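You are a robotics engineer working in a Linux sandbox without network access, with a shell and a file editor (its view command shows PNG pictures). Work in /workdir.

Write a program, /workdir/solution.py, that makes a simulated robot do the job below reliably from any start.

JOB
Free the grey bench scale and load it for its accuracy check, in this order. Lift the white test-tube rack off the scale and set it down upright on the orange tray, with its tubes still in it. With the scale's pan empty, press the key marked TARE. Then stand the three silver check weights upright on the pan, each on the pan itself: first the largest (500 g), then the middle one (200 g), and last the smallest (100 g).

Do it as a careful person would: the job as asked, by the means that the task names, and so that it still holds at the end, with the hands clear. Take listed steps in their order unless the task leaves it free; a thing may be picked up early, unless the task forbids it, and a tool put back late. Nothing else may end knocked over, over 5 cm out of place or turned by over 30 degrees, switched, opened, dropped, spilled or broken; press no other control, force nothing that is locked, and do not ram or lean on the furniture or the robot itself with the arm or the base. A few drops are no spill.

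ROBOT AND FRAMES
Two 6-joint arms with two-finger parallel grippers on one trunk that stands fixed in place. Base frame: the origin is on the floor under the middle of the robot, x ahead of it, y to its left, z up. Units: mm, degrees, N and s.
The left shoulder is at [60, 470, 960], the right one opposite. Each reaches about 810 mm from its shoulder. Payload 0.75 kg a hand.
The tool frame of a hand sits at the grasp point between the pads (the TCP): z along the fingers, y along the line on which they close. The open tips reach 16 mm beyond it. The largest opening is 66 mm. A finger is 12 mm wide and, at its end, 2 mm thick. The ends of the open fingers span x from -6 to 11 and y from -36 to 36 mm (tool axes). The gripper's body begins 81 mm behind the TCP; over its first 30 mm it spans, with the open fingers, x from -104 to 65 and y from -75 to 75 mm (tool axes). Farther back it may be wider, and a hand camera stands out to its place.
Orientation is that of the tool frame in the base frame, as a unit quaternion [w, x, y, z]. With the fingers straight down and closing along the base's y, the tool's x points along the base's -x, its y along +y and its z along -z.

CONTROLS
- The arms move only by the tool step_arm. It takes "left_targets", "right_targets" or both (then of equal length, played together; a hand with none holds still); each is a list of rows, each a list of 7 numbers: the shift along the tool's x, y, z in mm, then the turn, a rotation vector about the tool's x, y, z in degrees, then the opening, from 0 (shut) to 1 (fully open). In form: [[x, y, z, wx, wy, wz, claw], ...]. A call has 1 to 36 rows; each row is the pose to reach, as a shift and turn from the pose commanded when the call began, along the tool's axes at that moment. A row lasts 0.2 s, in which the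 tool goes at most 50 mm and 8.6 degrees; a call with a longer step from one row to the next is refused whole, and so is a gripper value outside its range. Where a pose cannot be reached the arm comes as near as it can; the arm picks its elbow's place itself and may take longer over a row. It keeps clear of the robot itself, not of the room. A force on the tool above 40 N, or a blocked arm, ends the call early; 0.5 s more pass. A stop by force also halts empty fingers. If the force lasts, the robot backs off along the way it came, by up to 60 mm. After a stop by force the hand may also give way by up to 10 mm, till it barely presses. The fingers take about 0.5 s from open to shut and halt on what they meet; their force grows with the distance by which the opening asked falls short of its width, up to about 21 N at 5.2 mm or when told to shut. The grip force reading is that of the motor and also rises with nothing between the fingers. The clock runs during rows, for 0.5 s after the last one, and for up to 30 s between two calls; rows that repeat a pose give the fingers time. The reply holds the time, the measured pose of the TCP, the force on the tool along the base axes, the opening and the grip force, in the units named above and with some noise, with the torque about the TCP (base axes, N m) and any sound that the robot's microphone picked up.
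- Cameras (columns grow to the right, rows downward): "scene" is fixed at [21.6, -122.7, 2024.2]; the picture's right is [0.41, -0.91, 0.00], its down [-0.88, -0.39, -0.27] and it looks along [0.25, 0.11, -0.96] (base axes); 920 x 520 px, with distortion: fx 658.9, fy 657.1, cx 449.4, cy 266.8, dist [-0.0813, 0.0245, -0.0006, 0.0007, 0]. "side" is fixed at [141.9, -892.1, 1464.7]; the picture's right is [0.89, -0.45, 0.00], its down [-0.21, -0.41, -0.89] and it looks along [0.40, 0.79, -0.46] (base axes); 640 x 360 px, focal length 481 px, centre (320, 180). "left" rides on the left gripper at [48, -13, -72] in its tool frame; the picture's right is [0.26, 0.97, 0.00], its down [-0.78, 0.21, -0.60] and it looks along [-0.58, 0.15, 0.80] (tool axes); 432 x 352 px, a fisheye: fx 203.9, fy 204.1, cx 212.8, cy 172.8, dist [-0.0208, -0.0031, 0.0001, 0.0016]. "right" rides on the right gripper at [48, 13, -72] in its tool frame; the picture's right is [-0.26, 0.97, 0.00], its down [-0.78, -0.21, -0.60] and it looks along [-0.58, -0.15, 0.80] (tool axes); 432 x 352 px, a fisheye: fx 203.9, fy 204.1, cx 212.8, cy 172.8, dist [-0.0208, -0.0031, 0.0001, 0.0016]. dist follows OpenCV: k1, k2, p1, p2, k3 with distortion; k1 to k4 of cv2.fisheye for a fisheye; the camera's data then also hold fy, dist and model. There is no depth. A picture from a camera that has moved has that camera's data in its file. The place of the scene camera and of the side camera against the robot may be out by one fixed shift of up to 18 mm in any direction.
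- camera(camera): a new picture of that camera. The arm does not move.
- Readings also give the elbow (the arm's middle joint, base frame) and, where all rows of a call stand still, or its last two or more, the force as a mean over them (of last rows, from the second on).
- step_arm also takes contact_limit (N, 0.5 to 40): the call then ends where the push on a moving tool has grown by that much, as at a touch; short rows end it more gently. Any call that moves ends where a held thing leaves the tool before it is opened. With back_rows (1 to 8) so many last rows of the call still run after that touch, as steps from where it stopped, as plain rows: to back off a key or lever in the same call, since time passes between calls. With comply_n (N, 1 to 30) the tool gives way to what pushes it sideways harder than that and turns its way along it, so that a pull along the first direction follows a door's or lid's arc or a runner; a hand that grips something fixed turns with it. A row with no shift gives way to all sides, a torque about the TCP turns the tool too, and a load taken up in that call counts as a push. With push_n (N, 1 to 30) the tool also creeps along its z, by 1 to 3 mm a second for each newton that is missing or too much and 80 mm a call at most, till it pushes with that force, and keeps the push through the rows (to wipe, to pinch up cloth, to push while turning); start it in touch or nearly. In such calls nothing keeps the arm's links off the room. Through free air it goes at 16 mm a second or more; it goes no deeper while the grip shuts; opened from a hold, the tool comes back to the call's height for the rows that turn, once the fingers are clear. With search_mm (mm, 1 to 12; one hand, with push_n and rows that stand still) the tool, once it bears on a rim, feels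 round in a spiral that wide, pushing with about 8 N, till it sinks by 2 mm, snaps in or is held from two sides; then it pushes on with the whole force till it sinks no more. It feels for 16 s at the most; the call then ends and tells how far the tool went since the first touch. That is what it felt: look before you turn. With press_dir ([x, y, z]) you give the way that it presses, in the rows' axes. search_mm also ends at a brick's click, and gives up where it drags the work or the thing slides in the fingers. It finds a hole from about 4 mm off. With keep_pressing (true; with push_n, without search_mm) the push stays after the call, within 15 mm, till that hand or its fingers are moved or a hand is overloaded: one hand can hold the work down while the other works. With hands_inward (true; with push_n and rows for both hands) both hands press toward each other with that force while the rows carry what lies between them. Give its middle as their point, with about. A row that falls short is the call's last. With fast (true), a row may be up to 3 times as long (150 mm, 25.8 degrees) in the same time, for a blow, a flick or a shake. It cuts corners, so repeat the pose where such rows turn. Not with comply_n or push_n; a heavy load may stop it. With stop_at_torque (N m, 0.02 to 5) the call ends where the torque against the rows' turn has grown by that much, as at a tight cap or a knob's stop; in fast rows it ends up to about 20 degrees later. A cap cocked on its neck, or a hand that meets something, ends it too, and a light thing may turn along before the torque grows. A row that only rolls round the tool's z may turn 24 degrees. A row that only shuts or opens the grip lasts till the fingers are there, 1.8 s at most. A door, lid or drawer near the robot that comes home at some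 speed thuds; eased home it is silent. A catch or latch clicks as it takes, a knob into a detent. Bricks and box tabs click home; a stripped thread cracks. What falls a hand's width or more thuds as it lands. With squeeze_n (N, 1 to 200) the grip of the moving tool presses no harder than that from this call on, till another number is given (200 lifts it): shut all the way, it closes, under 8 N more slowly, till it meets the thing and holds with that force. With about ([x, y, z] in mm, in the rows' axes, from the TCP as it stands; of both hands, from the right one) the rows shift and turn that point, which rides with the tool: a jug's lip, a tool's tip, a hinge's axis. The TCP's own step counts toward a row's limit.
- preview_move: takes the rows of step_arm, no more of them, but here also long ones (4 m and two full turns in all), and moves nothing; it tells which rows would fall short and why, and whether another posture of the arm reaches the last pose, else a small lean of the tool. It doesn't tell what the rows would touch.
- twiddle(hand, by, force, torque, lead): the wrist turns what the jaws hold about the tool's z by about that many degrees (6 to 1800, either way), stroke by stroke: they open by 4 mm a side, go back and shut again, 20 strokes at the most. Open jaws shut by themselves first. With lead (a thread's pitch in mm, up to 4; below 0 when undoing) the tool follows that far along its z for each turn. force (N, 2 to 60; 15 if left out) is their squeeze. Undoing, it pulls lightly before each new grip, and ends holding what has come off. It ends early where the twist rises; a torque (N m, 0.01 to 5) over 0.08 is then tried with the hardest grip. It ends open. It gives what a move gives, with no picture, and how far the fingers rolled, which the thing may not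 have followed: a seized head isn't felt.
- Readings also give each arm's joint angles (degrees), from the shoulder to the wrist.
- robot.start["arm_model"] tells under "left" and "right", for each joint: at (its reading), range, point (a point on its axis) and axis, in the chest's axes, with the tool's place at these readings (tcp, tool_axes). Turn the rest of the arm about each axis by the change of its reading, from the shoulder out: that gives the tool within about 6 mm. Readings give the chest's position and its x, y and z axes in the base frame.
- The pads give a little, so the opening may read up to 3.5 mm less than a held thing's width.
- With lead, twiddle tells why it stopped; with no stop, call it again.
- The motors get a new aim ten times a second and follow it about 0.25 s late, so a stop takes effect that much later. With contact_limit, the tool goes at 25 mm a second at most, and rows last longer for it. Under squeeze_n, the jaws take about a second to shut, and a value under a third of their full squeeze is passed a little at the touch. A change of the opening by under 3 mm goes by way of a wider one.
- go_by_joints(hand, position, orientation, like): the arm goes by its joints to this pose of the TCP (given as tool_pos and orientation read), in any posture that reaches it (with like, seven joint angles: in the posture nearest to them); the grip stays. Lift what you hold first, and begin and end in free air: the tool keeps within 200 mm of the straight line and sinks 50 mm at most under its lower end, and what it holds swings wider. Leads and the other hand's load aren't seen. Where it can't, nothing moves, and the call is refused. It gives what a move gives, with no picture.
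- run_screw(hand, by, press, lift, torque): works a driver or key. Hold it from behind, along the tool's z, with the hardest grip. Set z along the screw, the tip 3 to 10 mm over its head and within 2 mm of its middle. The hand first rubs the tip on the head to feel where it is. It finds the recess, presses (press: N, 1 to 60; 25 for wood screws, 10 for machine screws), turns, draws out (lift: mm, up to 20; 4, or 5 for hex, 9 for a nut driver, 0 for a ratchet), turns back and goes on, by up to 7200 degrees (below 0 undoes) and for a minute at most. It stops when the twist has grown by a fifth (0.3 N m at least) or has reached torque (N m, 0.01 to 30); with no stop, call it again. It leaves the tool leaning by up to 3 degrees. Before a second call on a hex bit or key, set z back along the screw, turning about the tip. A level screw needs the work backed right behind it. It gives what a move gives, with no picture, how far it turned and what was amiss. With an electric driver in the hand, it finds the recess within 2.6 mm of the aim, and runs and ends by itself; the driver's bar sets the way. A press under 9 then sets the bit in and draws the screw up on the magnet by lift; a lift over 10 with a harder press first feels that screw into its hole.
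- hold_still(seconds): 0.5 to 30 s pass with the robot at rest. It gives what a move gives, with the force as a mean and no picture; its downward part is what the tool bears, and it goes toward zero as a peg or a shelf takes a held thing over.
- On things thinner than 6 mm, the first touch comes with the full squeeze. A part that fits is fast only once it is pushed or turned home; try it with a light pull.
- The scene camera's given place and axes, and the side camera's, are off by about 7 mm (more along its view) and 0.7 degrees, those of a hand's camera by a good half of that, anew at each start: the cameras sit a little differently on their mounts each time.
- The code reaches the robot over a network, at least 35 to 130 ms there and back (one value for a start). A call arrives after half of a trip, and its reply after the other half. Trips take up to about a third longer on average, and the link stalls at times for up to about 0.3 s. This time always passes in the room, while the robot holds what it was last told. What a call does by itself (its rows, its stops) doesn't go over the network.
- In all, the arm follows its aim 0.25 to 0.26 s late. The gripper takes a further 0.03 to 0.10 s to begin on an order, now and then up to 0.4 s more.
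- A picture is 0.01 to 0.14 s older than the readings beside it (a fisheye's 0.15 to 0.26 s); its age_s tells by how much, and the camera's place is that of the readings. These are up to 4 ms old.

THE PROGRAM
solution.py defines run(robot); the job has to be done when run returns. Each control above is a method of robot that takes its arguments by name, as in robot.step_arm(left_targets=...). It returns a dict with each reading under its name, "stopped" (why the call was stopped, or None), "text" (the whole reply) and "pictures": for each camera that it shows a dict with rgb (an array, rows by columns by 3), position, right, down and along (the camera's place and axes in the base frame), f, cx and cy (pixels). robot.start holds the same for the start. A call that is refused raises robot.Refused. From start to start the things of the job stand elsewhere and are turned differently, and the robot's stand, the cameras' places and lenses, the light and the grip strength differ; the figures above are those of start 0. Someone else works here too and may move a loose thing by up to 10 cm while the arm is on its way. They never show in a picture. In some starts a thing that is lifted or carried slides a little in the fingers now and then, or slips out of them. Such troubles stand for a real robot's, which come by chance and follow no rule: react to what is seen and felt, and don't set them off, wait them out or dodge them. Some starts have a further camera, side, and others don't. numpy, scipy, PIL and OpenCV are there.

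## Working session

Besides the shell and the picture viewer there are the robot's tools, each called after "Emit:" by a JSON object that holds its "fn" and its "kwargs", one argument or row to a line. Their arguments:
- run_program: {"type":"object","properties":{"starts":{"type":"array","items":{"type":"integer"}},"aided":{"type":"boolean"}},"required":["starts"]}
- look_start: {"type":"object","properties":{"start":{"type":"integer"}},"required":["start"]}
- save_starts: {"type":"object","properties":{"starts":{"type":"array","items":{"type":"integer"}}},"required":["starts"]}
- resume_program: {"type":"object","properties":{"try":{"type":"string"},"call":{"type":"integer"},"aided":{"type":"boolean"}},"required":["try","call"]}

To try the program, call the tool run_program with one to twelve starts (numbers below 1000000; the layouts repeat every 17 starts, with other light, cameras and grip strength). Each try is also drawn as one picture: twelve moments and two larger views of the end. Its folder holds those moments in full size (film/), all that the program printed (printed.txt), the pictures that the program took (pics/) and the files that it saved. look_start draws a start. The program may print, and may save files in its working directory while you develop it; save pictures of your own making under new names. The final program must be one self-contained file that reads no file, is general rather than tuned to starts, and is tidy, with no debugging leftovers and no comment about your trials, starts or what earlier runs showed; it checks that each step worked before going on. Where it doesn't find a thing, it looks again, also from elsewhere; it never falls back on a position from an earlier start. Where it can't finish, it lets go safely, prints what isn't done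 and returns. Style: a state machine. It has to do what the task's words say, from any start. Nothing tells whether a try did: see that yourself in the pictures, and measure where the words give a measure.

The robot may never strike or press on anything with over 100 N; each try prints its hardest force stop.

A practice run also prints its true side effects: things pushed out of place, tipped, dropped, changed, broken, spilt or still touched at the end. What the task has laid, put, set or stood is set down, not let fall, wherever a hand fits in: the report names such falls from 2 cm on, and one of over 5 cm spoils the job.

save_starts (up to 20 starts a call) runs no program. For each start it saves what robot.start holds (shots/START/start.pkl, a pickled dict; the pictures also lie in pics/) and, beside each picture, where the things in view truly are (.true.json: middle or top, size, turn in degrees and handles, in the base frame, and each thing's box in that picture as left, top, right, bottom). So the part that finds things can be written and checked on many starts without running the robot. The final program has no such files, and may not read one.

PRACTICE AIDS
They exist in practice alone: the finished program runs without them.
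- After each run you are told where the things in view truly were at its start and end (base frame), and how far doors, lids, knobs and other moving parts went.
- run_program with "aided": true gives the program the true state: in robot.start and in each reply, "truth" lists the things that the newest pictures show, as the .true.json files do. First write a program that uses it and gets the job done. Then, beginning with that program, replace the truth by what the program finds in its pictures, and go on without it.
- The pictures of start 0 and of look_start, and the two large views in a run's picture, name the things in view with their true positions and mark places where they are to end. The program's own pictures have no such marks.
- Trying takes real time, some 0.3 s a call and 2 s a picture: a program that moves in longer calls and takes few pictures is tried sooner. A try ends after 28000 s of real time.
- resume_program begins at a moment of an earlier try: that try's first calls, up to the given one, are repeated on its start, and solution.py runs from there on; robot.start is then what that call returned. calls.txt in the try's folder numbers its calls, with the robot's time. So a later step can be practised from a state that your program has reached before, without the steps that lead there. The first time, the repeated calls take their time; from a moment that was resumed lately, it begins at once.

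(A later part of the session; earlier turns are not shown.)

```bash
cd /workdir; cat dev/parts/m_plan.py dev/parts/n_room.py; sed -n 14,135p dev/parts/r_job.py; sed -n 199,296p dev/parts/r_job.py; ls dev; sed -n 165,206p runs/052_start2078/calls.txt | tr '\n' ';'
```

```text
# ---------------------------------------------------------------- planning
# In a stance the fingers lean from straight down toward a heading; their closing line is level, but for a cant.

DOWN = pose(np.diag([-1.0, 1.0, -1.0]))
HAND_BLOCKS = [((-22, -75, -111), (22, 75, -81)), ((-104, -24, -135), (-22, 24, -81)),
               ((30, -28, -95), (65, 28, -62)), ((-35, -40, -225), (35, 40, -111))]
FINGER_BLOCK = (-25, -58, -81), (25, 58, 15)
EASY_STRETCH = {"large": 515, "middle": 560, "small": 570}  # beyond it, a loaded arm's friction reads as a collision


def stance(position, heading, lean, cant=0):
    """Tool poses for arrays of positions, headings and leans."""
    rotation = about(2, heading) @ about(0, cant) @ about(1, -np.asarray(lean, float)) @ DOWN[:3, :3]
    tool = np.tile(np.eye(4), np.broadcast_shapes(rotation.shape[:-2], np.shape(position)[:-1]) + (1, 1))
    tool[..., :3, :3], tool[..., :3, 3] = rotation, position
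    return tool


def block_points(low, high, spacing=28):
    """Points all over a block."""
    return lattice(*[np.linspace(a, b, int((b - a) / spacing) + 2) for a, b in zip(low, high)]).reshape(-1, 3)


def block_planes(frame, low, high):
    """The faces of a block, as rows that give a point's distance outside each."""
    return np.c_[np.r_[np.eye(3), -np.eye(3)], np.r_[np.negative(high), low]] @ inverse(frame)


BODY_POINTS = np.concatenate([block_points(*block) for block in HAND_BLOCKS])


def hand_points(opening):
    finger = np.concatenate([finger_section(behind, opening) for behind in (0, 16, 28, 38, 46, 54, 62, 70, 78)])
    return np.concatenate([finger, finger * [1, -1, 1], BODY_POINTS])


def strain(hand, tools, load=None):
    """How awkward tool poses are for an arm with a named load: over 1000 at its limits, and infinite beyond them."""
    q = hand.solve(tools)
    _, elbow, wrist = forward(hand.shoulder, q)
    span = np.linalg.norm(wrist - hand.shoulder, axis=-1)
    corners = np.array([[-104, 0, -135, 1], [65, 0, -95, 1], [0, 75, -111, 1], [0, -75, -111, 1], [0, 0, 15, 1]])
    corners = np.einsum("...ij,pj->...pi", tools[..., :3, :], corners)
    forearm, offset = unit(elbow - wrist)[..., None, :], corners - wrist[..., None, :]
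    off_arm = np.linalg.norm(offset - forearm * np.maximum((offset * forearm).sum(-1, keepdims=True), 0), axis=-1)
    off_base = np.linalg.norm((corners - hand.shoulder)[..., :2], axis=-1)
    leeway = np.minimum(q - JOINT_RANGE[:, 0], JOINT_RANGE[:, 1] - q).min(-1)
    easy = (leeway > 4) & (span < 599) & (q[..., 4] > 15) & (off_arm.min(-1) > 55) & (off_base.min(-1) > 115)
    cost = (np.maximum(span - 525, 0) / 30) ** 2 + (np.maximum(230 - span, 0) / 30) ** 2
    stretch = np.maximum(span, np.linalg.norm(tools[..., :3, 3] - hand.shoulder, axis=-1) - 125)
    cost += (np.maximum(stretch - EASY_STRETCH.get(load, np.inf), 0) / 8) ** 2
    cost += (q[..., 3] / 70) ** 2 + (q[..., 5] / 130) ** 2 + 1000 * ~easy
    return np.where(leeway > -2, cost, np.inf)


def crowding(hand, tools, points, solids, margin):
    """How near the arm and points that ride with the tool come to solids: a cost and the least distance."""
    _, elbow, wrist = forward(hand.shoulder, np.nan_to_num(hand.solve(tools)))
    links = np.concatenate([np.linspace(wrist, elbow, 11, axis=-2),
                            np.linspace(elbow, hand.shoulder, 8, axis=-2)[..., 1:4, :]], -2)
    aside = 22 * unit(np.cross(wrist - hand.shoulder, [0, 0, 1]))[..., None, :]
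    world = np.concatenate([points @ np.swapaxes(tools[..., :3, :3], -1, -2) + tools[..., None, :3, 3],
                            links + aside - [0, 0, 32], links - aside - [0, 0, 32]], -2)
    cost, least = np.zeros(tools.shape[:-2]), np.full(tools.shape[:-2], np.inf)
    for planes in solids:
        distance = (world @ planes[:, :3].T + planes[:, 3]).max(-1)
        cost = cost + 10 * (np.maximum(1 - distance / margin, 0) ** 4).sum(-1)
        least = np.minimum(least, distance.min(-1))
    return cost, least


def rate(hand, ways, points, solids, margin=25, load=None):
    """The cost of each of several ways, given as rows of tool poses: over 1000 if it is barred."""
    cost = strain(hand, ways, load).max(-1)
    able = cost < 1000
    if able.any():
        near, least = crowding(hand, ways[able], points, solids, margin)
        cost[able] += near.max(-1) + 1000 * (least.min(-1) < 2)
    return cost


def polar(hand, tool):
    """A tool pose as distance and bearing from the shoulder, height, heading off that bearing, lean and cant."""
    x, y, z = tool[:3, 3] - hand.shoulder * [1, 1, 0]
    bearing, heading, cant = np.degrees([np.arctan2(y, x), np.arctan2(-tool[0, 1], tool[1, 1]), np.arcsin(tool[2, 1])])
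    fingers = about(0, -cant) @ about(2, -heading) @ tool[:3, 2]
    lean = np.degrees(np.arctan2(fingers[0], -fingers[2]))
    return np.array([np.hypot(x, y), bearing, z, wrap(heading - bearing), lean, cant])


def from_polar(hand, values):
    radius, bearing, z, heading, lean, cant = np.moveaxis(values, -1, 0)
    position = np.stack([radius * np.cos(np.radians(bearing)), radius * np.sin(np.radians(bearing)), z], -1)
    return stance(position + hand.shoulder * [1, 1, 0], heading + bearing, lean, cant)


def detours(hand, goal):
    """Ways to a goal: up and back by more or less, across, and down again. A load may rise late, or sink early."""
    first, last = polar(hand, hand.tool), polar(hand, goal)
    if hand.load:
        spans = [(0, 1)] + ([(0.25, 1), (0.4, 1), (0.55, 1)] if first[2] < last[2] else [(0, 0.85), (0, 0.7)])
        choices = spans, (0, 20, 50, 100), [-90], (-80, -40, 0, 50, 130), (0, 50, 130)
    else:
        least_leans = [-90] if min(first[4], last[4]) > 0 else [-90, 5]
        choices = [(0, 1)], (-40, 0, 20, 45, 90, 150), least_leans, (0, 50, 130), (0, 50, 130)
    ways = []
    for span, rise, lean, *pulls in itertools.product(*choices):
        stops = first + np.outer([0, *np.repeat(span, 2), 1], last - first)
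        stops[:, 2] = np.repeat([first[2], last[2]], 3)
        stops[2:4, 2] = np.maximum(stops[2:4, 2], max(first[2], last[2]) + rise)
        stops[2:4, 4] = np.maximum(stops[2:4, 4], lean)
        stops[1:5, 0] -= np.repeat(pulls, 2) * [span[0] > 0, 1, 1, span[1] < 1]
        counts = [6 * (span[0] > 0), 5, 20 - 6 * (span != (0, 1)), 5, 6 * (span[1] < 1)]
        ways.append(np.concatenate([np.linspace(a, b, n + 1)[1:] for a, b, n in zip(stops, stops[1:], counts)]))
    return from_polar(hand, np.array(ways))


def route(hand, goal, solids, hazard):
    """Tool poses along the best free way to a goal. A load is kept away from where a function rates the hazard high."""
    points, margin, ways = hand.points(), 28 if hand.load else 50, detours(hand, goal)
    places = ways[..., :3, 3]
    steps = np.linalg.norm(np.diff(places, axis=1, prepend=np.tile(hand.tool[:3, 3], (len(ways), 1, 1))), axis=-1)
    cost = steps.sum(1) / 150 + (0.5 if hand.load else 0.1) * strain(hand, ways, hand.load and hand.load.name).mean(1)
    if hand.load:
        bottoms = carried(ways @ hand.load.held, np.multiply(hand.load.block[0], [0, 0, 1]))
        cost += (steps * hazard(bottoms)).sum(1) / 100
    at_ends = crowding(hand, np.array([hand.tool, goal]), points, solids, margin)[1].min()
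    best, choice = np.inf, None
    for group in np.array_split(np.argsort(cost), len(ways) // 10):
        if cost[group[0]] < best:
            near, least = crowding(hand, ways[group], points, solids, margin)
            total = cost[group] + near.mean(1) + np.maximum(min(16, at_ends) - least.min(1), 0)
            total[least.min(1) < min(2, at_ends - 2)] = np.inf
            if total.min() < best:
                best, choice = total.min(), group[total.argmin()]
    if choice is None:
        raise Trouble(f"no free way for the {hand.name} hand")
    return ways[choice]


# ---------------------------------------------------------------- what is known of the bench

BENCH = 850.0
BENCH_DEPTH = 392.0  # up to the frame behind it
RECESS = (150.0, -300.0, -28.0)  # the free bench beside the frame's last post: its depth, and its sides from the post
WHOLE_BENCH = (400, 1150)  # half the length and width of the area in which things are sought
PAN_TOP = 961.0
PAN_HALF = np.array([105.0, 140.0])
TRAY_HALF = np.array([103.2, 154.2])
TRAY_RIM = 869.0
TRAY_FLOOR = 853.0
KEY = shift(-181, -69, -57) @ turn(0, -35, 0)  # the face of the TARE key in the frame of the pan
SCALE_BLOCK = (-200, -147, BENCH - PAN_TOP), (122, 147, -14)
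RACK_BLOCK = (-64, -123, -RACK_HEIGHT), (64, 123, 0)
TUBES_BLOCK = RACK_BLOCK[0], (64, 123, 55)  # the rack with its tubes
WEIGHTS = {"large": (37.0, 69.0), "middle": (27.0, 51.0), "small": (21.0, 40.0)}  # diameter and height


def weight_block(size):
    diameter, height = WEIGHTS[size]
    return (-diameter / 2, -diameter / 2, 0), (diameter / 2, diameter / 2, height)


def lying(size, yaw):
    """The pose of a weight on its side, with its knob toward a yaw and the middle of its body over the origin."""
    diameter, height = WEIGHTS[size]
    return level(0, 0, diameter / 2, yaw) @ turn(0, 90, 0) @ shift(0, 0, -0.4 * height)


def stands(weight):
    return tilt_of(weight) < 45


def at_rest(weight):
    """A weight's pose with its axis set plumb or level."""
    if stands(weight):
        return shift(*weight[:3, 3])
    return level(*weight[:3, 3], yaw_of(weight @ turn(0, -90, 0))) @ turn(0, 90, 0)


def turned_about(size, weight, yaws):
    """Poses of a lying weight as it is turned about its middle."""
    middle = apply(weight, [0, 0, 0.4 * WEIGHTS[size][1]])
    return np.array([level(*middle, yaw) @ shift(*-middle) @ weight for yaw in yaws])


class Room:
    """The poses of the things as last seen; None or missing where they are not known."""

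    def __init__(self):
        self.pan = self.tray = self.rack = None
        self.weights = {}
        self.front = None  # x of the bench's front edge
        self.post = None  # y of the frame's last post; till it is known, the frame is taken to have no end

    def solids(self, without=()):
        """Everything that a hand has to keep off, as convex solids."""
        origin = (0, 0, 0)
        if self.front is None:
            return [block_planes(shift(0, 0, 1090), origin, origin)[2:3],
                    block_planes(shift(520, 0, 0), origin, origin)[3:4]]
        back = shift(self.front + BENCH_DEPTH, 0, BENCH)
        slope = block_planes(self.pan @ KEY, origin, origin)[2]
        named = {"bench": block_planes(back, origin, origin)[2:3],
                 "frame": block_planes(back, origin, origin)[3:4],
                 "switch box": block_planes(back, (-30, -2000, 250), (50, 2000, 342)),
                 "scale": np.vstack([block_planes(self.pan, *SCALE_BLOCK), slope]),
                 "pan": block_planes(self.pan, (*-PAN_HALF, -30), (*PAN_HALF, 0))}
        if self.post is not None:
            depth, right, left = np.add(RECESS, [0, self.post, self.post])
            named |= {"frame": block_planes(back, (0, left, 0), origin)[3:5],
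                      "switch box": block_planes(back, (-30, left, 250), (50, 2000, 342)),
                      "rear": block_planes(back, (depth, 0, 0), origin)[3:4],
                      "side": block_planes(back, origin, (0, right, 0))[[1, 3]]}
        if self.tray is not None:
            named["tray"] = block_planes(self.tray, (*-TRAY_HALF, -50), (*TRAY_HALF, 0))
        if self.rack is not None:
            named["rack"] = block_planes(self.rack, *TUBES_BLOCK)
        named.update({size: block_planes(place, *weight_block(size)) for size, place in self.weights.items()})
        return [planes for name, planes in named.items() if name not in without]

    def hazard(self, points):
        """How bad it would be to lose a load at points: by its fall, and by what is near."""
        beside = (np.abs(apply(inverse(self.pan), points)[..., :2]) - PAN_HALF).max(-1)
        factor = 1 + np.maximum(self.front + 120 - points[..., 0], 0) / 50 + 1.5 * (np.abs(beside - 25) < 45)
        if self.rack_on_tray():
            factor += 3 * (np.abs(apply(inverse(self.tray), points)[..., :2]) < TRAY_HALF + 10).all(-1)
        else:
            for weight in self.weights.values():
                factor += 3 * np.clip(3 - np.linalg.norm((points - weight[:3, 3])[..., :2], axis=-1) / 60, 0, 1)
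        return factor * (np.abs(points[..., 2] - np.interp(beside, [-25, 0], [PAN_TOP, BENCH])) + 20) / 100

    def bench_points(self, step, margin=8):
        """Points all over the bench on both sides of the scale, a margin off its edges, the scale and the tray."""
        points = lattice(self.front + np.arange(margin, BENCH_DEPTH - margin, step),
                         self.pan[1, 3] + np.arange(-620, 620, step), [BENCH]).reshape(-1, 3)
        if self.post is not None:
            depth, right, left = RECESS
            recess = lattice(np.arange(0, depth, step) - margin, np.arange(right + margin, left - margin, step), [0])
            points = np.r_[points, recess.reshape(-1, 3) + [self.front + BENCH_DEPTH, self.post, BENCH]]
        for frame, (low, high) in ((self.pan, SCALE_BLOCK), (self.tray, (-TRAY_HALF, TRAY_HALF))):
            local = apply(inverse(frame), points)[:, :2]
            points = points[((local + margin < low[:2]) | (local - margin > high[:2])).any(1)]
        return points

    def pan_points(self, step):
        return apply(self.pan, lattice(*[np.arange(-half, half, step) for half in PAN_HALF], [0]).reshape(-1, 3))

    def beds(self):
        """The two poses in which the rack stands in the middle of the tray."""
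        return [self.tray @ level(0, 0, TRAY_FLOOR + RACK_HEIGHT - TRAY_RIM, yaw) for yaw in (0, 180)]

    def rack_on_tray(self):
        if self.rack is None or self.tray is None:
            return False
        corners = apply(inverse(self.beds()[0]) @ self.rack, lattice([-1, 1], [-1, 1], [0]) * [*RACK_HALF, 0])
        return bool((np.abs(corners) < [*TRAY_HALF - 10, 12]).all())

    def bears_rack(self):
        """Whether the rack stands firmly on the pan, or lower down."""
        x, y, z = apply(inverse(self.pan), self.rack[:3, 3])
        on_pan = abs(z - RACK_HEIGHT) < 8 and (np.abs([x, y]) < PAN_HALF - 20).all()
        return tilt_of(self.rack) < 4 and on_pan or self.rack[2, 3] < TRAY_RIM + RACK_HEIGHT

    def on_pan(self, size):
        """Whether a weight stands upright on the pan."""
        if size not in self.weights or not stands(self.weights[size]):
            return False
        foot = (inverse(self.pan) @ self.weights[size])[:3, 3]
        return bool((np.abs(foot) < [*PAN_HALF - WEIGHTS[size][0] / 2, 10]).all())
class Job:
    """The state machine. Each state is a method that gives the next one, or raises Trouble."""

    def __init__(self, robot):
        self.link = Link(robot)
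        self.hands = [Hand(self.link, name) for name in ("left", "right")]
        self.room = Room()
        self.scene_error = None  # how far the scene camera's stated height is out
        self.backdrop = None  # the scene camera's view before the last load was taken up
        self.fallen = {}  # for each thing that has left a hand unbidden, the pose in which it was last held
        self.misses = []  # weights that a hand did not find where they had seemed to be
        self.tubes, self.tubes_lost = None, 0  # the rack's cells that held tubes at first, and how many no longer do
        self.pinch = None  # the grip on the rack while it is held
        self.goal = self.places = None  # where the load is to go, and where else it might
        self.placed = set()  # the things that a hand has set down, and has not taken up since
        self.strayed = set()  # weights that were placed, and then were gone from their places
        self.tared = self.post_sought = False
        self.troubles = 0

    def run(self):
        state = self.survey
        for _ in range(MAX_STATES):
            try:
                state = state()
            except (Trouble, ValueError) as trouble:
                print(f"{state.__name__}: {trouble}")
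                self.troubles += 1
                state = self.recover
            if state == self.finish or self.troubles >= MAX_TROUBLES:
                break
        self.finish()

    def left_to_do(self):
        """The steps that are not done, in their order."""
        steps = {"rack": "rack" in self.placed and self.room.rack_on_tray(), "tare": self.tared}
        steps |= {size: size in self.placed and self.room.on_pan(size) for size in WEIGHTS}
        return [step for step, done in steps.items() if not done]

    def note_fallen(self, name, place):
        """Forgets where a thing is, except that it was last near a place."""
        self.fallen[name] = place
        self.placed.discard(name)
        self.room.weights.pop(name, None)
        if name == "rack":
            self.room.rack = None

    def note_placed(self, name):
        self.placed.add(name)
        self.fallen.pop(name, None)
        self.troubles = max(self.troubles - MAX_TROUBLES // 2, 0)

    # -- moving about

    @property
    def holder(self):
        return next((hand for hand in self.hands if hand.load), None)

    def other(self, hand):
        return self.hands[hand is self.hands[0]]

    def go(self, hand, goal, speed=200, without=()):
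        """Moves a hand to a stance, round the things and the other hand."""
        solids = self.room.solids((*without, hand.load and hand.load.name))
        solids += [block_planes(self.other(hand).tool, *block) for block in (*HAND_BLOCKS, FINGER_BLOCK)]
        (hand.carry if hand.load else hand.follow)(route(hand, goal, solids, self.room.hazard), speed)

    def park(self, hand):
        """Takes an empty hand out to its own side."""
        rest = from_polar(hand, np.array([280, 85 * np.sign(hand.base[1]), 1170, 0, 15, 0]))
        if not hand.load and gap(hand.tool, rest)[0] > 60:
            self.go(hand, rest)
            hand.grip(FULL_OPENING)

    def travel(self, hand, goal, speed=200, without=()):
        self.park(self.other(hand))
        self.go(hand, goal, speed, without)

    def look_at(self, hands, place, distance, heading=0, zoom=1):
        """Brings one of some hands to see a place; gives the hand and its view."""
        hand, tool = plan_look(hands, self.room, place, distance, heading)
        hand.grip(FULL_OPENING)
        self.travel(hand, tool)
        return hand, hand.look(zoom)

    def let_go(self, hand, distance):
        """Opens the fingers and draws them back."""
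        hand.load = None
        hand.grip(hand.opening)
        hand.move(hand.tool @ shift(0, 0, -distance), 50)

    def back_off(self, hand):
        """Frees a hand whose fingers are set for work, by drawing it back along them."""
        if hand.claw < 1:
            with contextlib.suppress(Trouble):
                self.let_go(hand, 60)

    def empty_hands(self):
        """Sets down what is held, in its refuge if that can be reached, and takes the hands away."""
        for hand in self.hands:
            if hand.load:
                with contextlib.suppress(Trouble, ValueError):
                    self.go(hand, shift(0, 0, 20) @ hand.load.refuge @ inverse(hand.load.held), 80)
                with contextlib.suppress(Trouble):
                    hand.lower(hand.tool, 240)
            self.back_off(hand)
            with contextlib.suppress(Trouble, ValueError):
                self.park(hand)

    # -- looking over the bench

    def scene_view(self):
        """The scene camera's view, less what a hand with a load hides of it."""
        view = View(self.link.picture("scene"), zoom=2)
        if self.scene_error is None:
            tray = locate_tray(view, [20, 20, 20, 0.01, 0.01, 5], self.room.tray)
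            self.scene_error = None if tray is None else tray[2, 3] - TRAY_RIM
        view.pose = shift(0, 0, -(self.scene_error or 0)) @ view.pose
        if self.holder:
            self.holder.hide_in(view)
        return view

    def views(self, names):
    def see_weights(self, view, sizes):
        """Notes those of some weights that a view shows, and gives their names."""
        room, found = self.room, set()

        def seek(frames, misses):
            for size, place in sight_weights(view, frames, misses).items():
                room.weights[size] = place
                view.hide(block_points(*weight_block(size)), place, 0)
                found.add(size)

        near = lattice(np.arange(-14, 15, 2), np.arange(-14, 15, 2), [0]).reshape(-1, 3)
        seek({size: moved(room.weights[size], near) for size in sizes if size in self.placed}, [])
        view.hide(block_points(*TUBES_BLOCK), room.rack, 0)
        for size in room.weights.keys() - sizes:
            view.hide(block_points(*weight_block(size)), room.weights[size], 0)
        seek({size: self.fallen_poses(view, size) for size in sizes if size in self.fallen}, self.misses)
        view.hide(block_points(*SCALE_BLOCK), room.pan, 0)
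        standing = moved(np.eye(4), room.bench_points(2.5))
        seek({size: standing for size in sizes if size not in self.placed | found}, self.misses)
        return found

    def fallen_poses(self, view, size):
        """The poses that a fallen weight may have: on the bench or the pan nearby, where the scene has changed."""
        feet = np.r_[self.room.bench_points(3), self.room.pan_points(3)]
        feet = feet[np.linalg.norm((feet - self.fallen[size][:3, 3])[:, :2], axis=1) < 350]
        if self.backdrop and not view.fisheye:
            change = cv2.blur(np.abs(cv2.GaussianBlur(view.grey - self.backdrop.grey, (0, 0), 1.5)), (11, 11))
            feet = feet[view.sample(change, view.pixels(feet + [0, 0, WEIGHTS[size][0] / 2])) > 8]
        attitudes = np.array([np.eye(4)] + [lying(size, yaw) for yaw in range(0, 360, 15)])
        return moved(attitudes[:, None], feet).reshape(-1, 4, 4)

    # -- the states

    def survey(self):
        """Finds the scale, the rack and the tray."""
        missing = {"scale", "rack", "tray"}
        for view in self.views(missing):
            for name, see in (("scale", self.see_scale), ("rack", self.see_rack), ("tray", self.see_tray)):
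                if name in missing and (name == "scale" or "scale" not in missing) and see(view):
                    missing.remove(name)
            if not missing:
                return self.find_weights
        raise Trouble("not found: " + ", ".join(sorted(missing)))

    def find_weights(self):
        """Looks for all the weights, till those on the pan and the one whose turn it is are found."""
        unseen = list(WEIGHTS)
        missing = WEIGHTS.keys() & {*self.placed, *self.left_to_do()[:1]}
        for view in self.views(missing):
            for size in self.see_weights(view, unseen):
                unseen.remove(size)
                missing.discard(size)
            if not missing:
                if not self.fallen and not view.fisheye:
                    self.backdrop = view
                return self.choose
            if not self.post_sought:
                return self.find_post
        self.strayed |= self.placed.intersection(unseen)
        for size in self.room.weights.keys() & unseen:
            self.note_fallen(size, self.room.weights[size])
        self.misses.clear()
        raise Trouble("weights not found: " + ", ".join(sorted(missing)))

    def find_post(self):
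        """Has a hand look where the frame behind the bench ends, for a weight may stand in the recess beside it."""
        room, self.post_sought = self.room, True
        button = np.array([room.front + BENCH_DEPTH - 34, room.pan[1, 3] - 200, BENCH + 290])
        hand = min(self.hands, key=lambda hand: abs(hand.shoulder[1] - button[1]))
        if not hand.sightings:
            self.calibrate(hand)
        bearing = polar(hand, shift(*button))[1]
        self.travel(hand, from_polar(hand, np.array([360, bearing, button[2] + 70, 0, 65, 0])))
        room.post = locate_post(hand.look(), button)
        return self.find_weights

    def choose(self):
        """Goes to the first step that is not done."""
        steps = self.left_to_do()
        if not steps:
            return self.finish
        if steps[0] in WEIGHTS:
            return self.take_weight if steps[0] in self.room.weights else self.find_weights
        return self.take_rack if steps[0] == "rack" else self.press_tare

    def sight_scale(self, hand, view):
        """The pose of the TARE key in a hand's view, from which the hand also learns its errors."""
        key = self.room.pan @ KEY
        pan = locate_scale(view, key, (100, 100), [10, 10, 10, 4, 4, 4])
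        if pan is None:
            raise Trouble(f"the {hand.name} hand does not see the scale's keys")
        return hand.learn("key" if "scale" in hand.sightings else "scale", pan @ KEY, key, [2, 2, 1.5, 0.6, 1, 0.5])

    def calibrate(self, hand):
        """Has a hand look at the scale's panel, and so learn where it truly is."""
        middle = apply(self.room.pan @ KEY, [25, 72, 0])
        self.sight_scale(*self.look_at([hand], middle, 210, (0, 40, -40)[self.troubles % 3]))

__pycache__
a.png
aided.py
an1.py
an2.py
an3.py
an4.py
b.png
calib.py
cam.py
catch.pkl
catch_new.py
catch_set.py
catch_show.py
catch_wide.py
catches.py
cfg.json
cmp33.txt
ed.py
ends.py
err.pkl
err.txt
err2.pkl
feas.pkl
fing.pkl
fing.py
fing2.py
fitrack.py
fric.pkl
green.py
handm.py
logs.py
low.pkl
lying.pkl
lying_fit.pkl
m0.png
m1.png
m2.png
main.py
main_020.py
main_021.py
main_023.py
main_026.py
main_031.py
main_032.py
main_033.py
main_034.py
main_035.py
main_044.py
main_049.py
main_052.py
main_before33.py
mk.sh
mont.py
o0.txt
o1.txt
pans.py
parts
re2046.py
rect.py
solution_wrap.py
summ.py
t_122.py
t_2013.py
t_2013b.py
t_2057.py
t_2069.py
t_53.py
t_55.py
t_55b.py
t_61.py
t_61b.py
t_61c.py
t_64.py
t_64b.py
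t_9.py
t_blind.py
t_cal.py
t_cal2.py
t_caps.py
t_caps2.py
t_caps3.py
t_caps4.py
t_caps5.py
t_cast.py
t_cast2.py
t_cast3.py
t_cmp33.py
t_deep.py
t_dr.py
t_ev.py
t_feel.py
t_find.py
t_fr.py
t_fric.py
t_fric2.py
t_fric3.py
t_fric4.py
t_ft.py
t_h3.py
t_h4.py
t_h5.py
t_hand.py
t_ldir.py
t_lds.py
t_lie.py
t_lift.py
t_look.py
t_low.py
t_ly2.py
t_mover.py
t_nr.py
t_nw.py
t_off.py
t_plan.py
t_plan2.py
t_plan3.py
t_plan4.py
t_plan5.py
t_pn.py
t_post.py
t_post2.py
t_pr.py
t_rack.py
t_rank.py
t_rt.py
t_sc.py
t_scene.py
t_shift.py
t_sw.py
t_sweep.py
t_tr.py
t_tray.py
t_trk.py
t_trk2.py
t_tubes5.py
t_ty.py
t_ty2.py
t_ty3.py
t_ty4.py
t_ty5.py
t_wcal.py
t_wh4.py
t_whand.py
t_ws4.py
t_wscene.py
t_wscene2.py
t_wscene3.py
tubes.pkl
tubes2.pkl
tubes3.pkl
tubes_data.py
tubes_eval.py
tubes_eval2.py
tubes_eval3.py
tubes_eval4.py
tubes_show.py
wrap.py
x.py
165 312.3 s step_arm;166 319.1 s step_arm;167 320.7 s step_arm;168 320.8 s camera;169 322.6 s camera;170 327.0 s step_arm;171 334.0 s step_arm;172 334.1 s camera;173 336.8 s step_arm;174 337.9 s step_arm;175 338.9 s step_arm;176 338.9 s camera;177 340.9 s step_arm;178 341.9 s step_arm;179 342.9 s step_arm;180 343.9 s step_arm;181 344.9 s step_arm;182 345.9 s step_arm;183 348.2 s step_arm;184 349.8 s step_arm;185 351.2 s step_arm;186 354.1 s step_arm;187 356.0 s step_arm;188 358.2 s step_arm;189 361.1 s step_arm;190 367.6 s step_arm;191 369.4 s step_arm;192 369.5 s camera;193 371.6 s camera;194 379.3 s step_arm;195 379.4 s camera;196 385.2 s step_arm;197 385.3 s camera;198 388.7 s camera;199 390.7 s camera;200 393.4 s camera;201 395.2 s camera;202 397.3 s camera;203 405.9 s step_arm;204 406.0 s camera;205 419.2 s step_arm;206 419.3 s camera;
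```

```bash
cd /workdir; ls runs/052_start2078/pics/*.png | sed 's/.*\///' | awk -F_ '$1>=222' | tr '\n' ' '; sed -n 135,152p dev/parts/r_job.py; sed -n 54,61p dev/parts/p_moves.py; cat dev/t_plan5.py | head -50; cat dev/mont.py; grep -n "PLAY =\|STANDOFF =\|DETOUR_COST =\|MAX_TROUBLES =\|PADS =\|KNOB =" dev/main.py; cat dev/parts/b_fingers.py; nproc
```

```text
224_scene.png 225_scene.png 227_right.png 229_scene.png 230_scene.png 231_scene.png 232_scene.png 233_scene.png 234_scene.png 236_right.png 239_scene.png 240_scene.png 241_scene.png 243_right.png 245_scene.png 246_scene.png 247_scene.png 249_right.png 251_scene.png 252_scene.png 253_scene.png 255_right.png 259_right.png 263_scene.png 264_scene.png 265_scene.png 267_right.png 269_right.png 272_right.png 274_right.png 276_scene.png 277_scene.png 278_scene.png 280_right.png 282_right.png 285_right.png 287_right.png 289_right.png 291_right.png 295_right.png 300_scene.png 301_scene.png 302_scene.png 304_right.png 306_right.png 308_right.png 311_right.png 313_right.png 315_right.png 317_right.png 320_right.png 324_left.png 326_left.png 330_scene.png 331_scene.png 332_scene.png 333_scene.png 334_scene.png 336_right.png 338_right.png 340_right.png 342_right.png     def views(self, names):
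        """Pictures of the bench: from the scene camera, then from the hands, first of where the named things were."""
        for hand in self.hands:
            self.park(hand)
        yield self.scene_view()
        yield self.scene_view()
        last_seen = {"rack": self.room.rack} | self.room.weights | self.fallen
        places = [last_seen[name][:3, 3] for name in sorted(names) if last_seen.get(name) is not None]
        x, y = (480, 0) if self.room.pan is None else self.room.pan[:2, 3]
        sweep = [(x + ahead, y + aside, BENCH + 30) for aside in (-290, 290, -480, 520) for ahead in (-90, 100)]
        for place in [*places, (x, y, PAN_TOP), *sweep]:
            try:
                view = self.look_at(self.hands, place, 260, zoom=2)[1]
            except Trouble:
                continue
            yield view

    def see_scale(self, view):
    return legs


def weight_grips(size, headings, leans, by_knob=False):
    """Tools in the frame of a weight, with their tips a little past the middle of its body, or of its knob."""
    height = WEIGHTS[size][1]
    return stance([0, 0, KNOB * height if by_knob else 0.2 * height + 13], headings, leans) @ shift(*-PADS)

from t_plan2 import *
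cases=[r for r in pickle.load(open('feas.pkl','rb')) if r[5] is None]+[(10,'middle',[162,-122])]
def one(c):
    s,size,xy=c[:3]; hands,room=setup(s); room.weights[size]=W=shift(*(room.pan[:2,3]+xy),BENCH); d,h=WEIGHTS[size]; out=[]
    for up in (0,.15,.3):
      for play in (20,10):
        best=(-99,)
        for hand in hands:
          for lean in range(-24,72,4):
            T=shift(0,0,up*h)@W@weight_grips(size,np.arange(0,360,5),lean)
            ways=approach(shift(0,0,2.5)@T); st=strain(hand,ways).max(-1); ok=st<1000
            if ok.any():
                least=crowding(hand,ways[ok],hand_points(d+play),room.solids((size,)),25)[1].min(-1)
                best=max(best,(round(float(least.max()),1),lean,int(np.flatnonzero(ok)[least.argmax()]*5)))
        out.append(best)
    return c[:3],out
with Pool(2) as p:
    for r in p.map(one,cases): print(r)
import sys
from PIL import Image, ImageDraw
def mont(files,out,cols=3,w=600):
    ims=[Image.open(f).convert('RGB') for f in files]
    ims=[i.resize((w,int(i.height*w/i.width)),Image.LANCZOS) for i in ims]
    h=max(i.height for i in ims); rows=(len(ims)+cols-1)//cols
    im=Image.new('RGB',(w*min(cols,len(ims)),h*rows))
    for k,i in enumerate(ims):
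        ImageDraw.Draw(i).text((3,3),files[k].split('/')[-1],fill=(255,255,0))
        im.paste(i,((k%cols)*w,(k//cols)*h))
    im.save(out)
if __name__=='__main__':
    mont(sys.argv[3:],'/workdir/dev/a.png',int(sys.argv[1]),int(sys.argv[2]))
263:PADS = TIP - [0, 0, 6]  # where they hold a weight
1150:SHOULDER, KNOB = 0.755, 0.935  # as shares of its height
1272:STANDOFF = 75.0
1273:PLAY = 20.0  # how much wider than a weight the fingers open
1274:DETOUR_COST = 6.0  # of setting a weight down on its way
1489:MAX_TROUBLES = 12  # in any one step of the job


# ---------------------------------------------------------------- the fingers in a hand's picture

FULL_OPENING = 66.0
TIP = np.array([3.9, 0.0, 15.5])  # between the finger ends, in the tool frame
PADS = TIP - [0, 0, 6]  # where they hold a weight


def finger_section(behind, opening):
    """Corners of the finger on the +y side, so far behind its end: inner back, inner front, outer front, outer back."""
    back, front = -0.75 - 0.347 * behind, 8.66 + 0.208 * behind
    inner, outer = opening / 2 + 0.091 * behind, opening / 2 + 1.5 + 0.411 * behind
    z = TIP[2] - behind
    return np.array([[back, inner, z], [front, inner, z], [front, outer, z], [back, outer, z]])


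def mask_fingers(view, tool, opening):
    """Marks what the fingers hide as out of view."""
    sections = np.array([finger_section(behind, opening) for behind in (0, 15, 30, 42, 55, 70, 85)])
    sections[4:, 1:3, 0] += 9  # the knuckle
    for side, k in itertools.product((1, -1), range(len(sections) - 1)):
        view.hide(sections[k:k + 2] * [1, side, 1], tool)


def finger_outline(opening):
    """Points on the outline of both fingers as the hand's camera sees it, and the lines' directions."""
    root, end, far = (finger_section(behind, opening) for behind in (0, 2, 40))
    edges = [(end[0], far[0], 10), (end[2], far[2] * 0.7 + end[2] * 0.3, 8),
             (root[0] + [2, 0, 0], root[1] - [3, 0, 0], 5)]
    points = np.concatenate([np.linspace(a, b, n) for a, b, n in edges])
    tangents = np.concatenate([np.tile(unit(b - a), (n, 1)) for a, b, n in edges])
    return np.r_[points, points * [1, -1, 1]], np.r_[tangents, tangents * [1, -1, 1]]


def calibrate_mount(picture, stated, opening):
    """The camera's pose in the tool frame, found from the fingers' outline, and the share of it that was seen."""
    view = View(picture, stated)
    root = ndimage.gaussian_filter(np.sqrt(view.grey), 0.7)
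    points, tangents = finger_outline(opening)
    cores = np.c_[np.full(len(points), 2.5), np.sign(points[:, 1]) * (opening / 2 + 5), np.full(len(points), -8)]
    normal = normals(view, np.eye(4), points, tangents)
    normal *= np.sign(((view.pixels(points) - view.pixels(cores)) * normal).sum(1))[:, None]

    def edge(pixels):
        rise = view.sample(root, pixels + 0.8 * normal) - view.sample(root, pixels - 0.8 * normal)
        return rise * (view.sample(root, pixels - 2.5 * normal) < 11)

    steps = lattice(*[np.arange(-12, 12.1)] * 3).reshape(-1, 3)
    scores = np.clip(edge(view.pixels(points + steps[:, None])), -1, 2).mean(1) - 0.0005 * (steps ** 2).sum(1)
    tool = shift(*steps[scores.argmax()])
    for reach in (3, 2):
        tries = view.pixels(points, tool) + np.arange(-reach, reach + 0.1, 0.2)[:, None, None] * normal
        rise = edge(tries)
        found, weight = tries[rise.argmax(0), np.arange(len(points))], np.clip(rise.max(0) / 2, 0, 1) ** 2
        tool = fit_pose(lambda t: ((view.pixels(points, t) - found) * normal).sum(1) * weight / 0.3,
                        tool, [4, 4, 4, 0.2, 0.2, 0.2])
    return inverse(tool) @ stated, np.mean(edge(view.pixels(points, tool)) > 1)
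2
```

```bash
cd /workdir; P=runs/052_start2078/pics; python dev/mont.py 3 480 $P/227_right.png $P/243_right.png $P/249_right.png $P/255_right.png $P/259_right.png $P/269_right.png; sed -n 1,25p dev/t_plan2.py; cat dev/t_plan.py | head -30; cat dev/re2046.py | head -50; sed -n 150,233p dev/parts/o_find.py
```

```text
from t_plan import *
import main
from multiprocessing import Pool
def span(h,t): return np.linalg.norm(t[:3,3]-200*t[:3,2]-h.shoulder)
def setup(s):
    rb=R(); rb.start=pickle.load(open(f'/workdir/shots/{s}/start.pkl','rb')); room=room_of(truth(s))
    hands=[Hand(Link(rb),n) for n in ('left','right')]; room.rack=room.beds()[0]; return hands,room
def do(hands,room,size):
    out=[]; C=[]; pt=main.plan_transfer
    def p2(*a): r=pt(*a); C.append(round(r[0],1)); return r
    for k in range(3):
        res=reserve(hands,room,list(WEIGHTS)[list(WEIGHTS).index(size)+1:])
        main.plan_transfer=p2; C.clear(); plan=plan_weight(hands,room,size,res); main.plan_transfer=pt
        if plan is None: out.append('NONE'); break
        h,t,p,_=plan; room.weights[size]=at_rest(p@inverse(t)@room.weights[size])
        out.append(f"{h.name[0]} {[float(c) for c in C]} L{polar(h,t)[4]:.0f} s{span(h,t):.0f}/{span(h,p):.0f} ->{(room.weights[size]-room.pan)[:2,3]}")
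        if room.on_pan(size): break
    return size[0]+': '+' THEN '.join(out)
def one(s):
    hands,room=setup(s); t0=time.time()
    return f"{s} "+' | '.join(do(hands,room,size) for size in WEIGHTS)+f' {time.time()-t0:.0f}s'
if __name__=='__main__':
    with Pool(2) as p:
        for r in p.map(one,range(17)): print(r)
import sys,time; sys.path.insert(0,'/workdir/dev')
from main import *
from green import truth
import pickle
np.set_printoptions(precision=0,suppress=True,linewidth=200)
class R: pass
def room_of(th,front=None):
    r=Room(); r.pan=shift(*th['scale pan']['top']); t=th['orange tray']; r.tray=level(*t['centre'][:2],TRAY_RIM,t['yaw'])
    t=th['test-tube rack']; r.rack=level(*t['centre'][:2],t['foot_top_z'][1],wrap(t['yaw'],180))
    r.weights={s:shift(*th[s+' check weight']['centre'][:2],th[s+' check weight']['foot_top_z'][0]) for s in WEIGHTS}
    r.front=r.pan[0,3]-(262 if r.pan[0,3]==511 else 182)
    return r
if __name__=='__main__':
  for s in map(int,sys.argv[1:]):
    rb=R(); rb.start=pickle.load(open(f'/workdir/shots/{s}/start.pkl','rb')); room=room_of(truth(s))
    hands=[Hand(Link(rb),n) for n in ('left','right')]
    t0=time.time(); out=[]
    try:
        legs=plan_rack(hands,room)
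        out.append(''); room.rack=legs[-1][2]
        h,g=plan_key(hands,room); out.append(f"key {h.name[0]} {polar(h,room.pan@KEY@g)[3:]}")
        for i,size in enumerate(WEIGHTS):
            h,t,p=plan_weight(hands,room,size,reserve(hands,room,list(WEIGHTS)[i+1:]))
            near,c=[crowding(h,approach(x),hand_points(WEIGHTS[size][0]+PLAY),room.solids((size,'bench','pan')),25)[1].min() for x in (t,p)]
            room.weights[size]=p@inverse(t)@room.weights[size]
            out.append(f"{size[0]} {h.name[0]} {polar(h,t)[3:]} d{near:.0f} ->{(room.weights[size]-room.pan)[:2,3]}{polar(h,p)[3]:.0f} d{c:.0f}")
    except Trouble as e: out.append(str(e))
    print(s,' | '.join(out),f'{time.time()-t0:.1f}s')
import sys,pickle,json; sys.path.insert(0,'/workdir/dev')
from main import *
from PIL import Image, ImageDraw
np.set_printoptions(precision=1,suppress=True,linewidth=200)
S=pickle.load(open('/workdir/runs/036_start2046/snap.pkl','rb'))
n=[k for k in sorted(S) if S[k][0]=='carry_rack'][0]
job=pickle.loads(S[n][1]); hand=job.holder; room=job.room
print(n,hand.name,job.pinch,'width',hand.width,'rack',twist(room.rack),'refuge',twist(hand.load.refuge),'pan',twist(room.pan))
def load(f):
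    pic=json.load(open(f[:-4]+'.json')); pic['rgb']=np.array(Image.open(f).convert('RGB')); return pic
held=hand.load.held; tiles=[]
for name,width in (('040',54),('051',22),('052',22),('065',22)):
    pic=load(f'/workdir/runs/035_start2046/pics/{name}_right.png')
    q=backward(hand.base,View(pic).pose@inverse(hand.stated_mount))
    tool=forward(hand.shoulder,q+hand.bias)[0]
    view=View(pic,tool@hand.mount); mask_fingers(view,tool,width)
    guess=tool@held
    rack=track_rack(view,guess,tool) if width>40 else search_rack(view,shift(0,0,-20)@guess,tool[:3,3])
    print(name,'tool',tool[:3,3],polar(hand,tool))
    im=Image.fromarray(pic['rgb']).resize((648,528),Image.LANCZOS)
    if rack is not None:
        room.rack=rack
        print('   rack',rack[:3,3],'yaw',yaw_of(rack),'tilt',tilt_of(rack),'in pan',apply(inverse(room.pan),rack[:3,3]),'bears',room.bears_rack(),'gap',gap(rack,hand.load.refuge),'ev',deck_evidence(view,rack),'tool in rack',apply(inverse(rack),tool[:3,3]))
        if width<40: held=inverse(tool)@rack
        d=ImageDraw.Draw(im)
        for a,b in view.pixels(rectangle(-RACK_HALF[0],RACK_HALF[0],-RACK_HALF[1],RACK_HALF[1],0,10),rack)*1.5: d.line([*a,*b],fill=(255,0,255))
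    tiles.append(im)
sheet=Image.new('RGB',(1296,1056))
for k,t in enumerate(tiles): sheet.paste(t,(k%2*648,k//2*528))
sheet.save('/workdir/dev/b.png')
v=View(load('/workdir/runs/035_start2046/pics/071_scene.png'),zoom=2); v.pose=shift(0,0,-job.scene_error)@v.pose
r=sight_rack(v,[shift(*room.pan[:2,3],1031)],(300,300)); print('scene 071',twist(r))
    return np.concatenate([*sides, sole, past_disc(shoulder, 0.4, KNOB), past_disc(knob, 0.52, SHOULDER)], -3)


def rate_weight(edges, size, frames):
    """How well each of many poses of a weight is borne out by the edges."""
    scores = []
    for chunk in np.array_split(frames, len(frames) // 500 + 1):
        agreement, share = edges.match(weight_outline(size, chunk, edges.view.pose[:3, 3]))
        scores.append(agreement * np.sqrt(share))
    return np.concatenate(scores)


def shows_neck(edges, size, frames):
    """Which of many poses of a weight have edges where its neck would be."""
    busy = cv2.blur(np.linalg.norm(edges.field, axis=-1), (9, 9))
    necks = carried(frames, np.array([0, 0, 0.8 * WEIGHTS[size][1]]))
    return edges.view.sample(busy, edges.view.pixels(necks)) > 0.12


def weight_candidates(edges, size, frames, spread, count):
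    """The scores and refined poses of the best few of many poses of a weight, each at another place.

    The spread tells how unsure they are along the bench, in height and in tilt."""
    along, up, tilt = spread
    diameter, height = WEIGHTS[size]

    def outline(frame):
        return weight_outline(size, frame, edges.view.pose[:3, 3])

    def explained(frame):
        """The length of edge that a pose accounts for, which tells at which end the knob is."""
        return (edges.match(outline(frame))[0] - 0.15) * edges.project(outline(frame))[2].sum()

    middles, scores, found = carried(frames, np.array([0, 0, height / 2])), rate_weight(edges, size, frames), []
    while len(found) < count and scores.max(initial=0) > 0:
        best = scores.argmax()
        near = np.linalg.norm(middles - middles[best], axis=1) < diameter
        reversed_scores = scores * near * (frames[:, :3, 2] @ frames[best, :3, 2] < -0.9)
        starts = frames[[best, reversed_scores.argmax()] if reversed_scores.max() > 0 else [best]]
        sigma = [along, along, up, tilt, tilt, 0.01] if stands(starts[0]) else [up, along, along, 5, tilt, 0.01]
        frame = max((edges.refine(outline, start, sigma, [3, 2]) for start in starts), key=explained)
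        found.append((rate_weight(edges, size, frame[None])[0], frame))
        scores[near] = 0
    return found


def weight_edges(view):
    return Edges(view, np.sqrt(view.grey), 0.05, signed=False)


def locate_weight(view, size, guess, reach, least):
    """The pose of a weight in a hand's picture, or None if no weight or one of another size is there."""
    edges, steps = weight_edges(view), np.arange(-reach, reach + 0.1, 1.5)
    yaws = np.add.outer([0, 180], range(-14, 15, 7)).flat
    guesses = guess[None] if stands(guess) else turned_about(size, guess, yaws)
    frames = moved(guesses[:, None], lattice(steps, steps, [-4, 0, 4]).reshape(-1, 3)).reshape(-1, 4, 4)
    facing = frames[:, :3, 2] @ unit((view.pose - guess)[:3, 3]) > 0.65  # the knob's plain face then hides the neck
    likely = frames[facing | shows_neck(edges, size, frames)]
    score, found = max(weight_candidates(edges, size, likely, (3, 2, 1.5), 2) + [(least, None)], key=lambda f: f[0])
    if found is None:
        return None
    frames = frames[np.linalg.norm((frames - found)[:, :2, 3], axis=1) < 20]
    rivals = [rate_weight(edges, other, frames).max(initial=0) for other in WEIGHTS if other != size]
    return found if score > max(rivals) else None


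def sight_weights(view, frames, misses):
    """The weights seen from afar, by size; frames holds their possible poses, misses the places tried in vain."""
    edges, options = weight_edges(view), []
    for size, poses in frames.items():
        options.append([(0.34 if view.fisheye else 0.25, size, None)])
        for score, place in weight_candidates(edges, size, poses[shows_neck(edges, size, poses)], (2, 0.1, 0.1), 6):
            tried = sum(name == size and gap(place, other)[0] < 15 for name, other in misses)
            options[-1].append((score - 0.08 * tried, size, place))

    def apart(a, b):
        first, second = (unit(apply(place, [0, 0, 0.6 * WEIGHTS[size][1]]) - view.pose[:3, 3])
                         for _, size, place in (a, b))
        return np.linalg.norm(first - second) * gap(view.pose, a[2])[0] > 0.45 * (WEIGHTS[a[1]][0] + WEIGHTS[b[1]][0])

    for choice in sorted(itertools.product(*options), key=lambda choice: -sum(option[0] for option in choice)):
        seen = [option for option in choice if option[2] is not None]
        if all(apart(a, b) for a, b in itertools.combinations(seen, 2)):
            return {size: place for _, size, place in seen}
```

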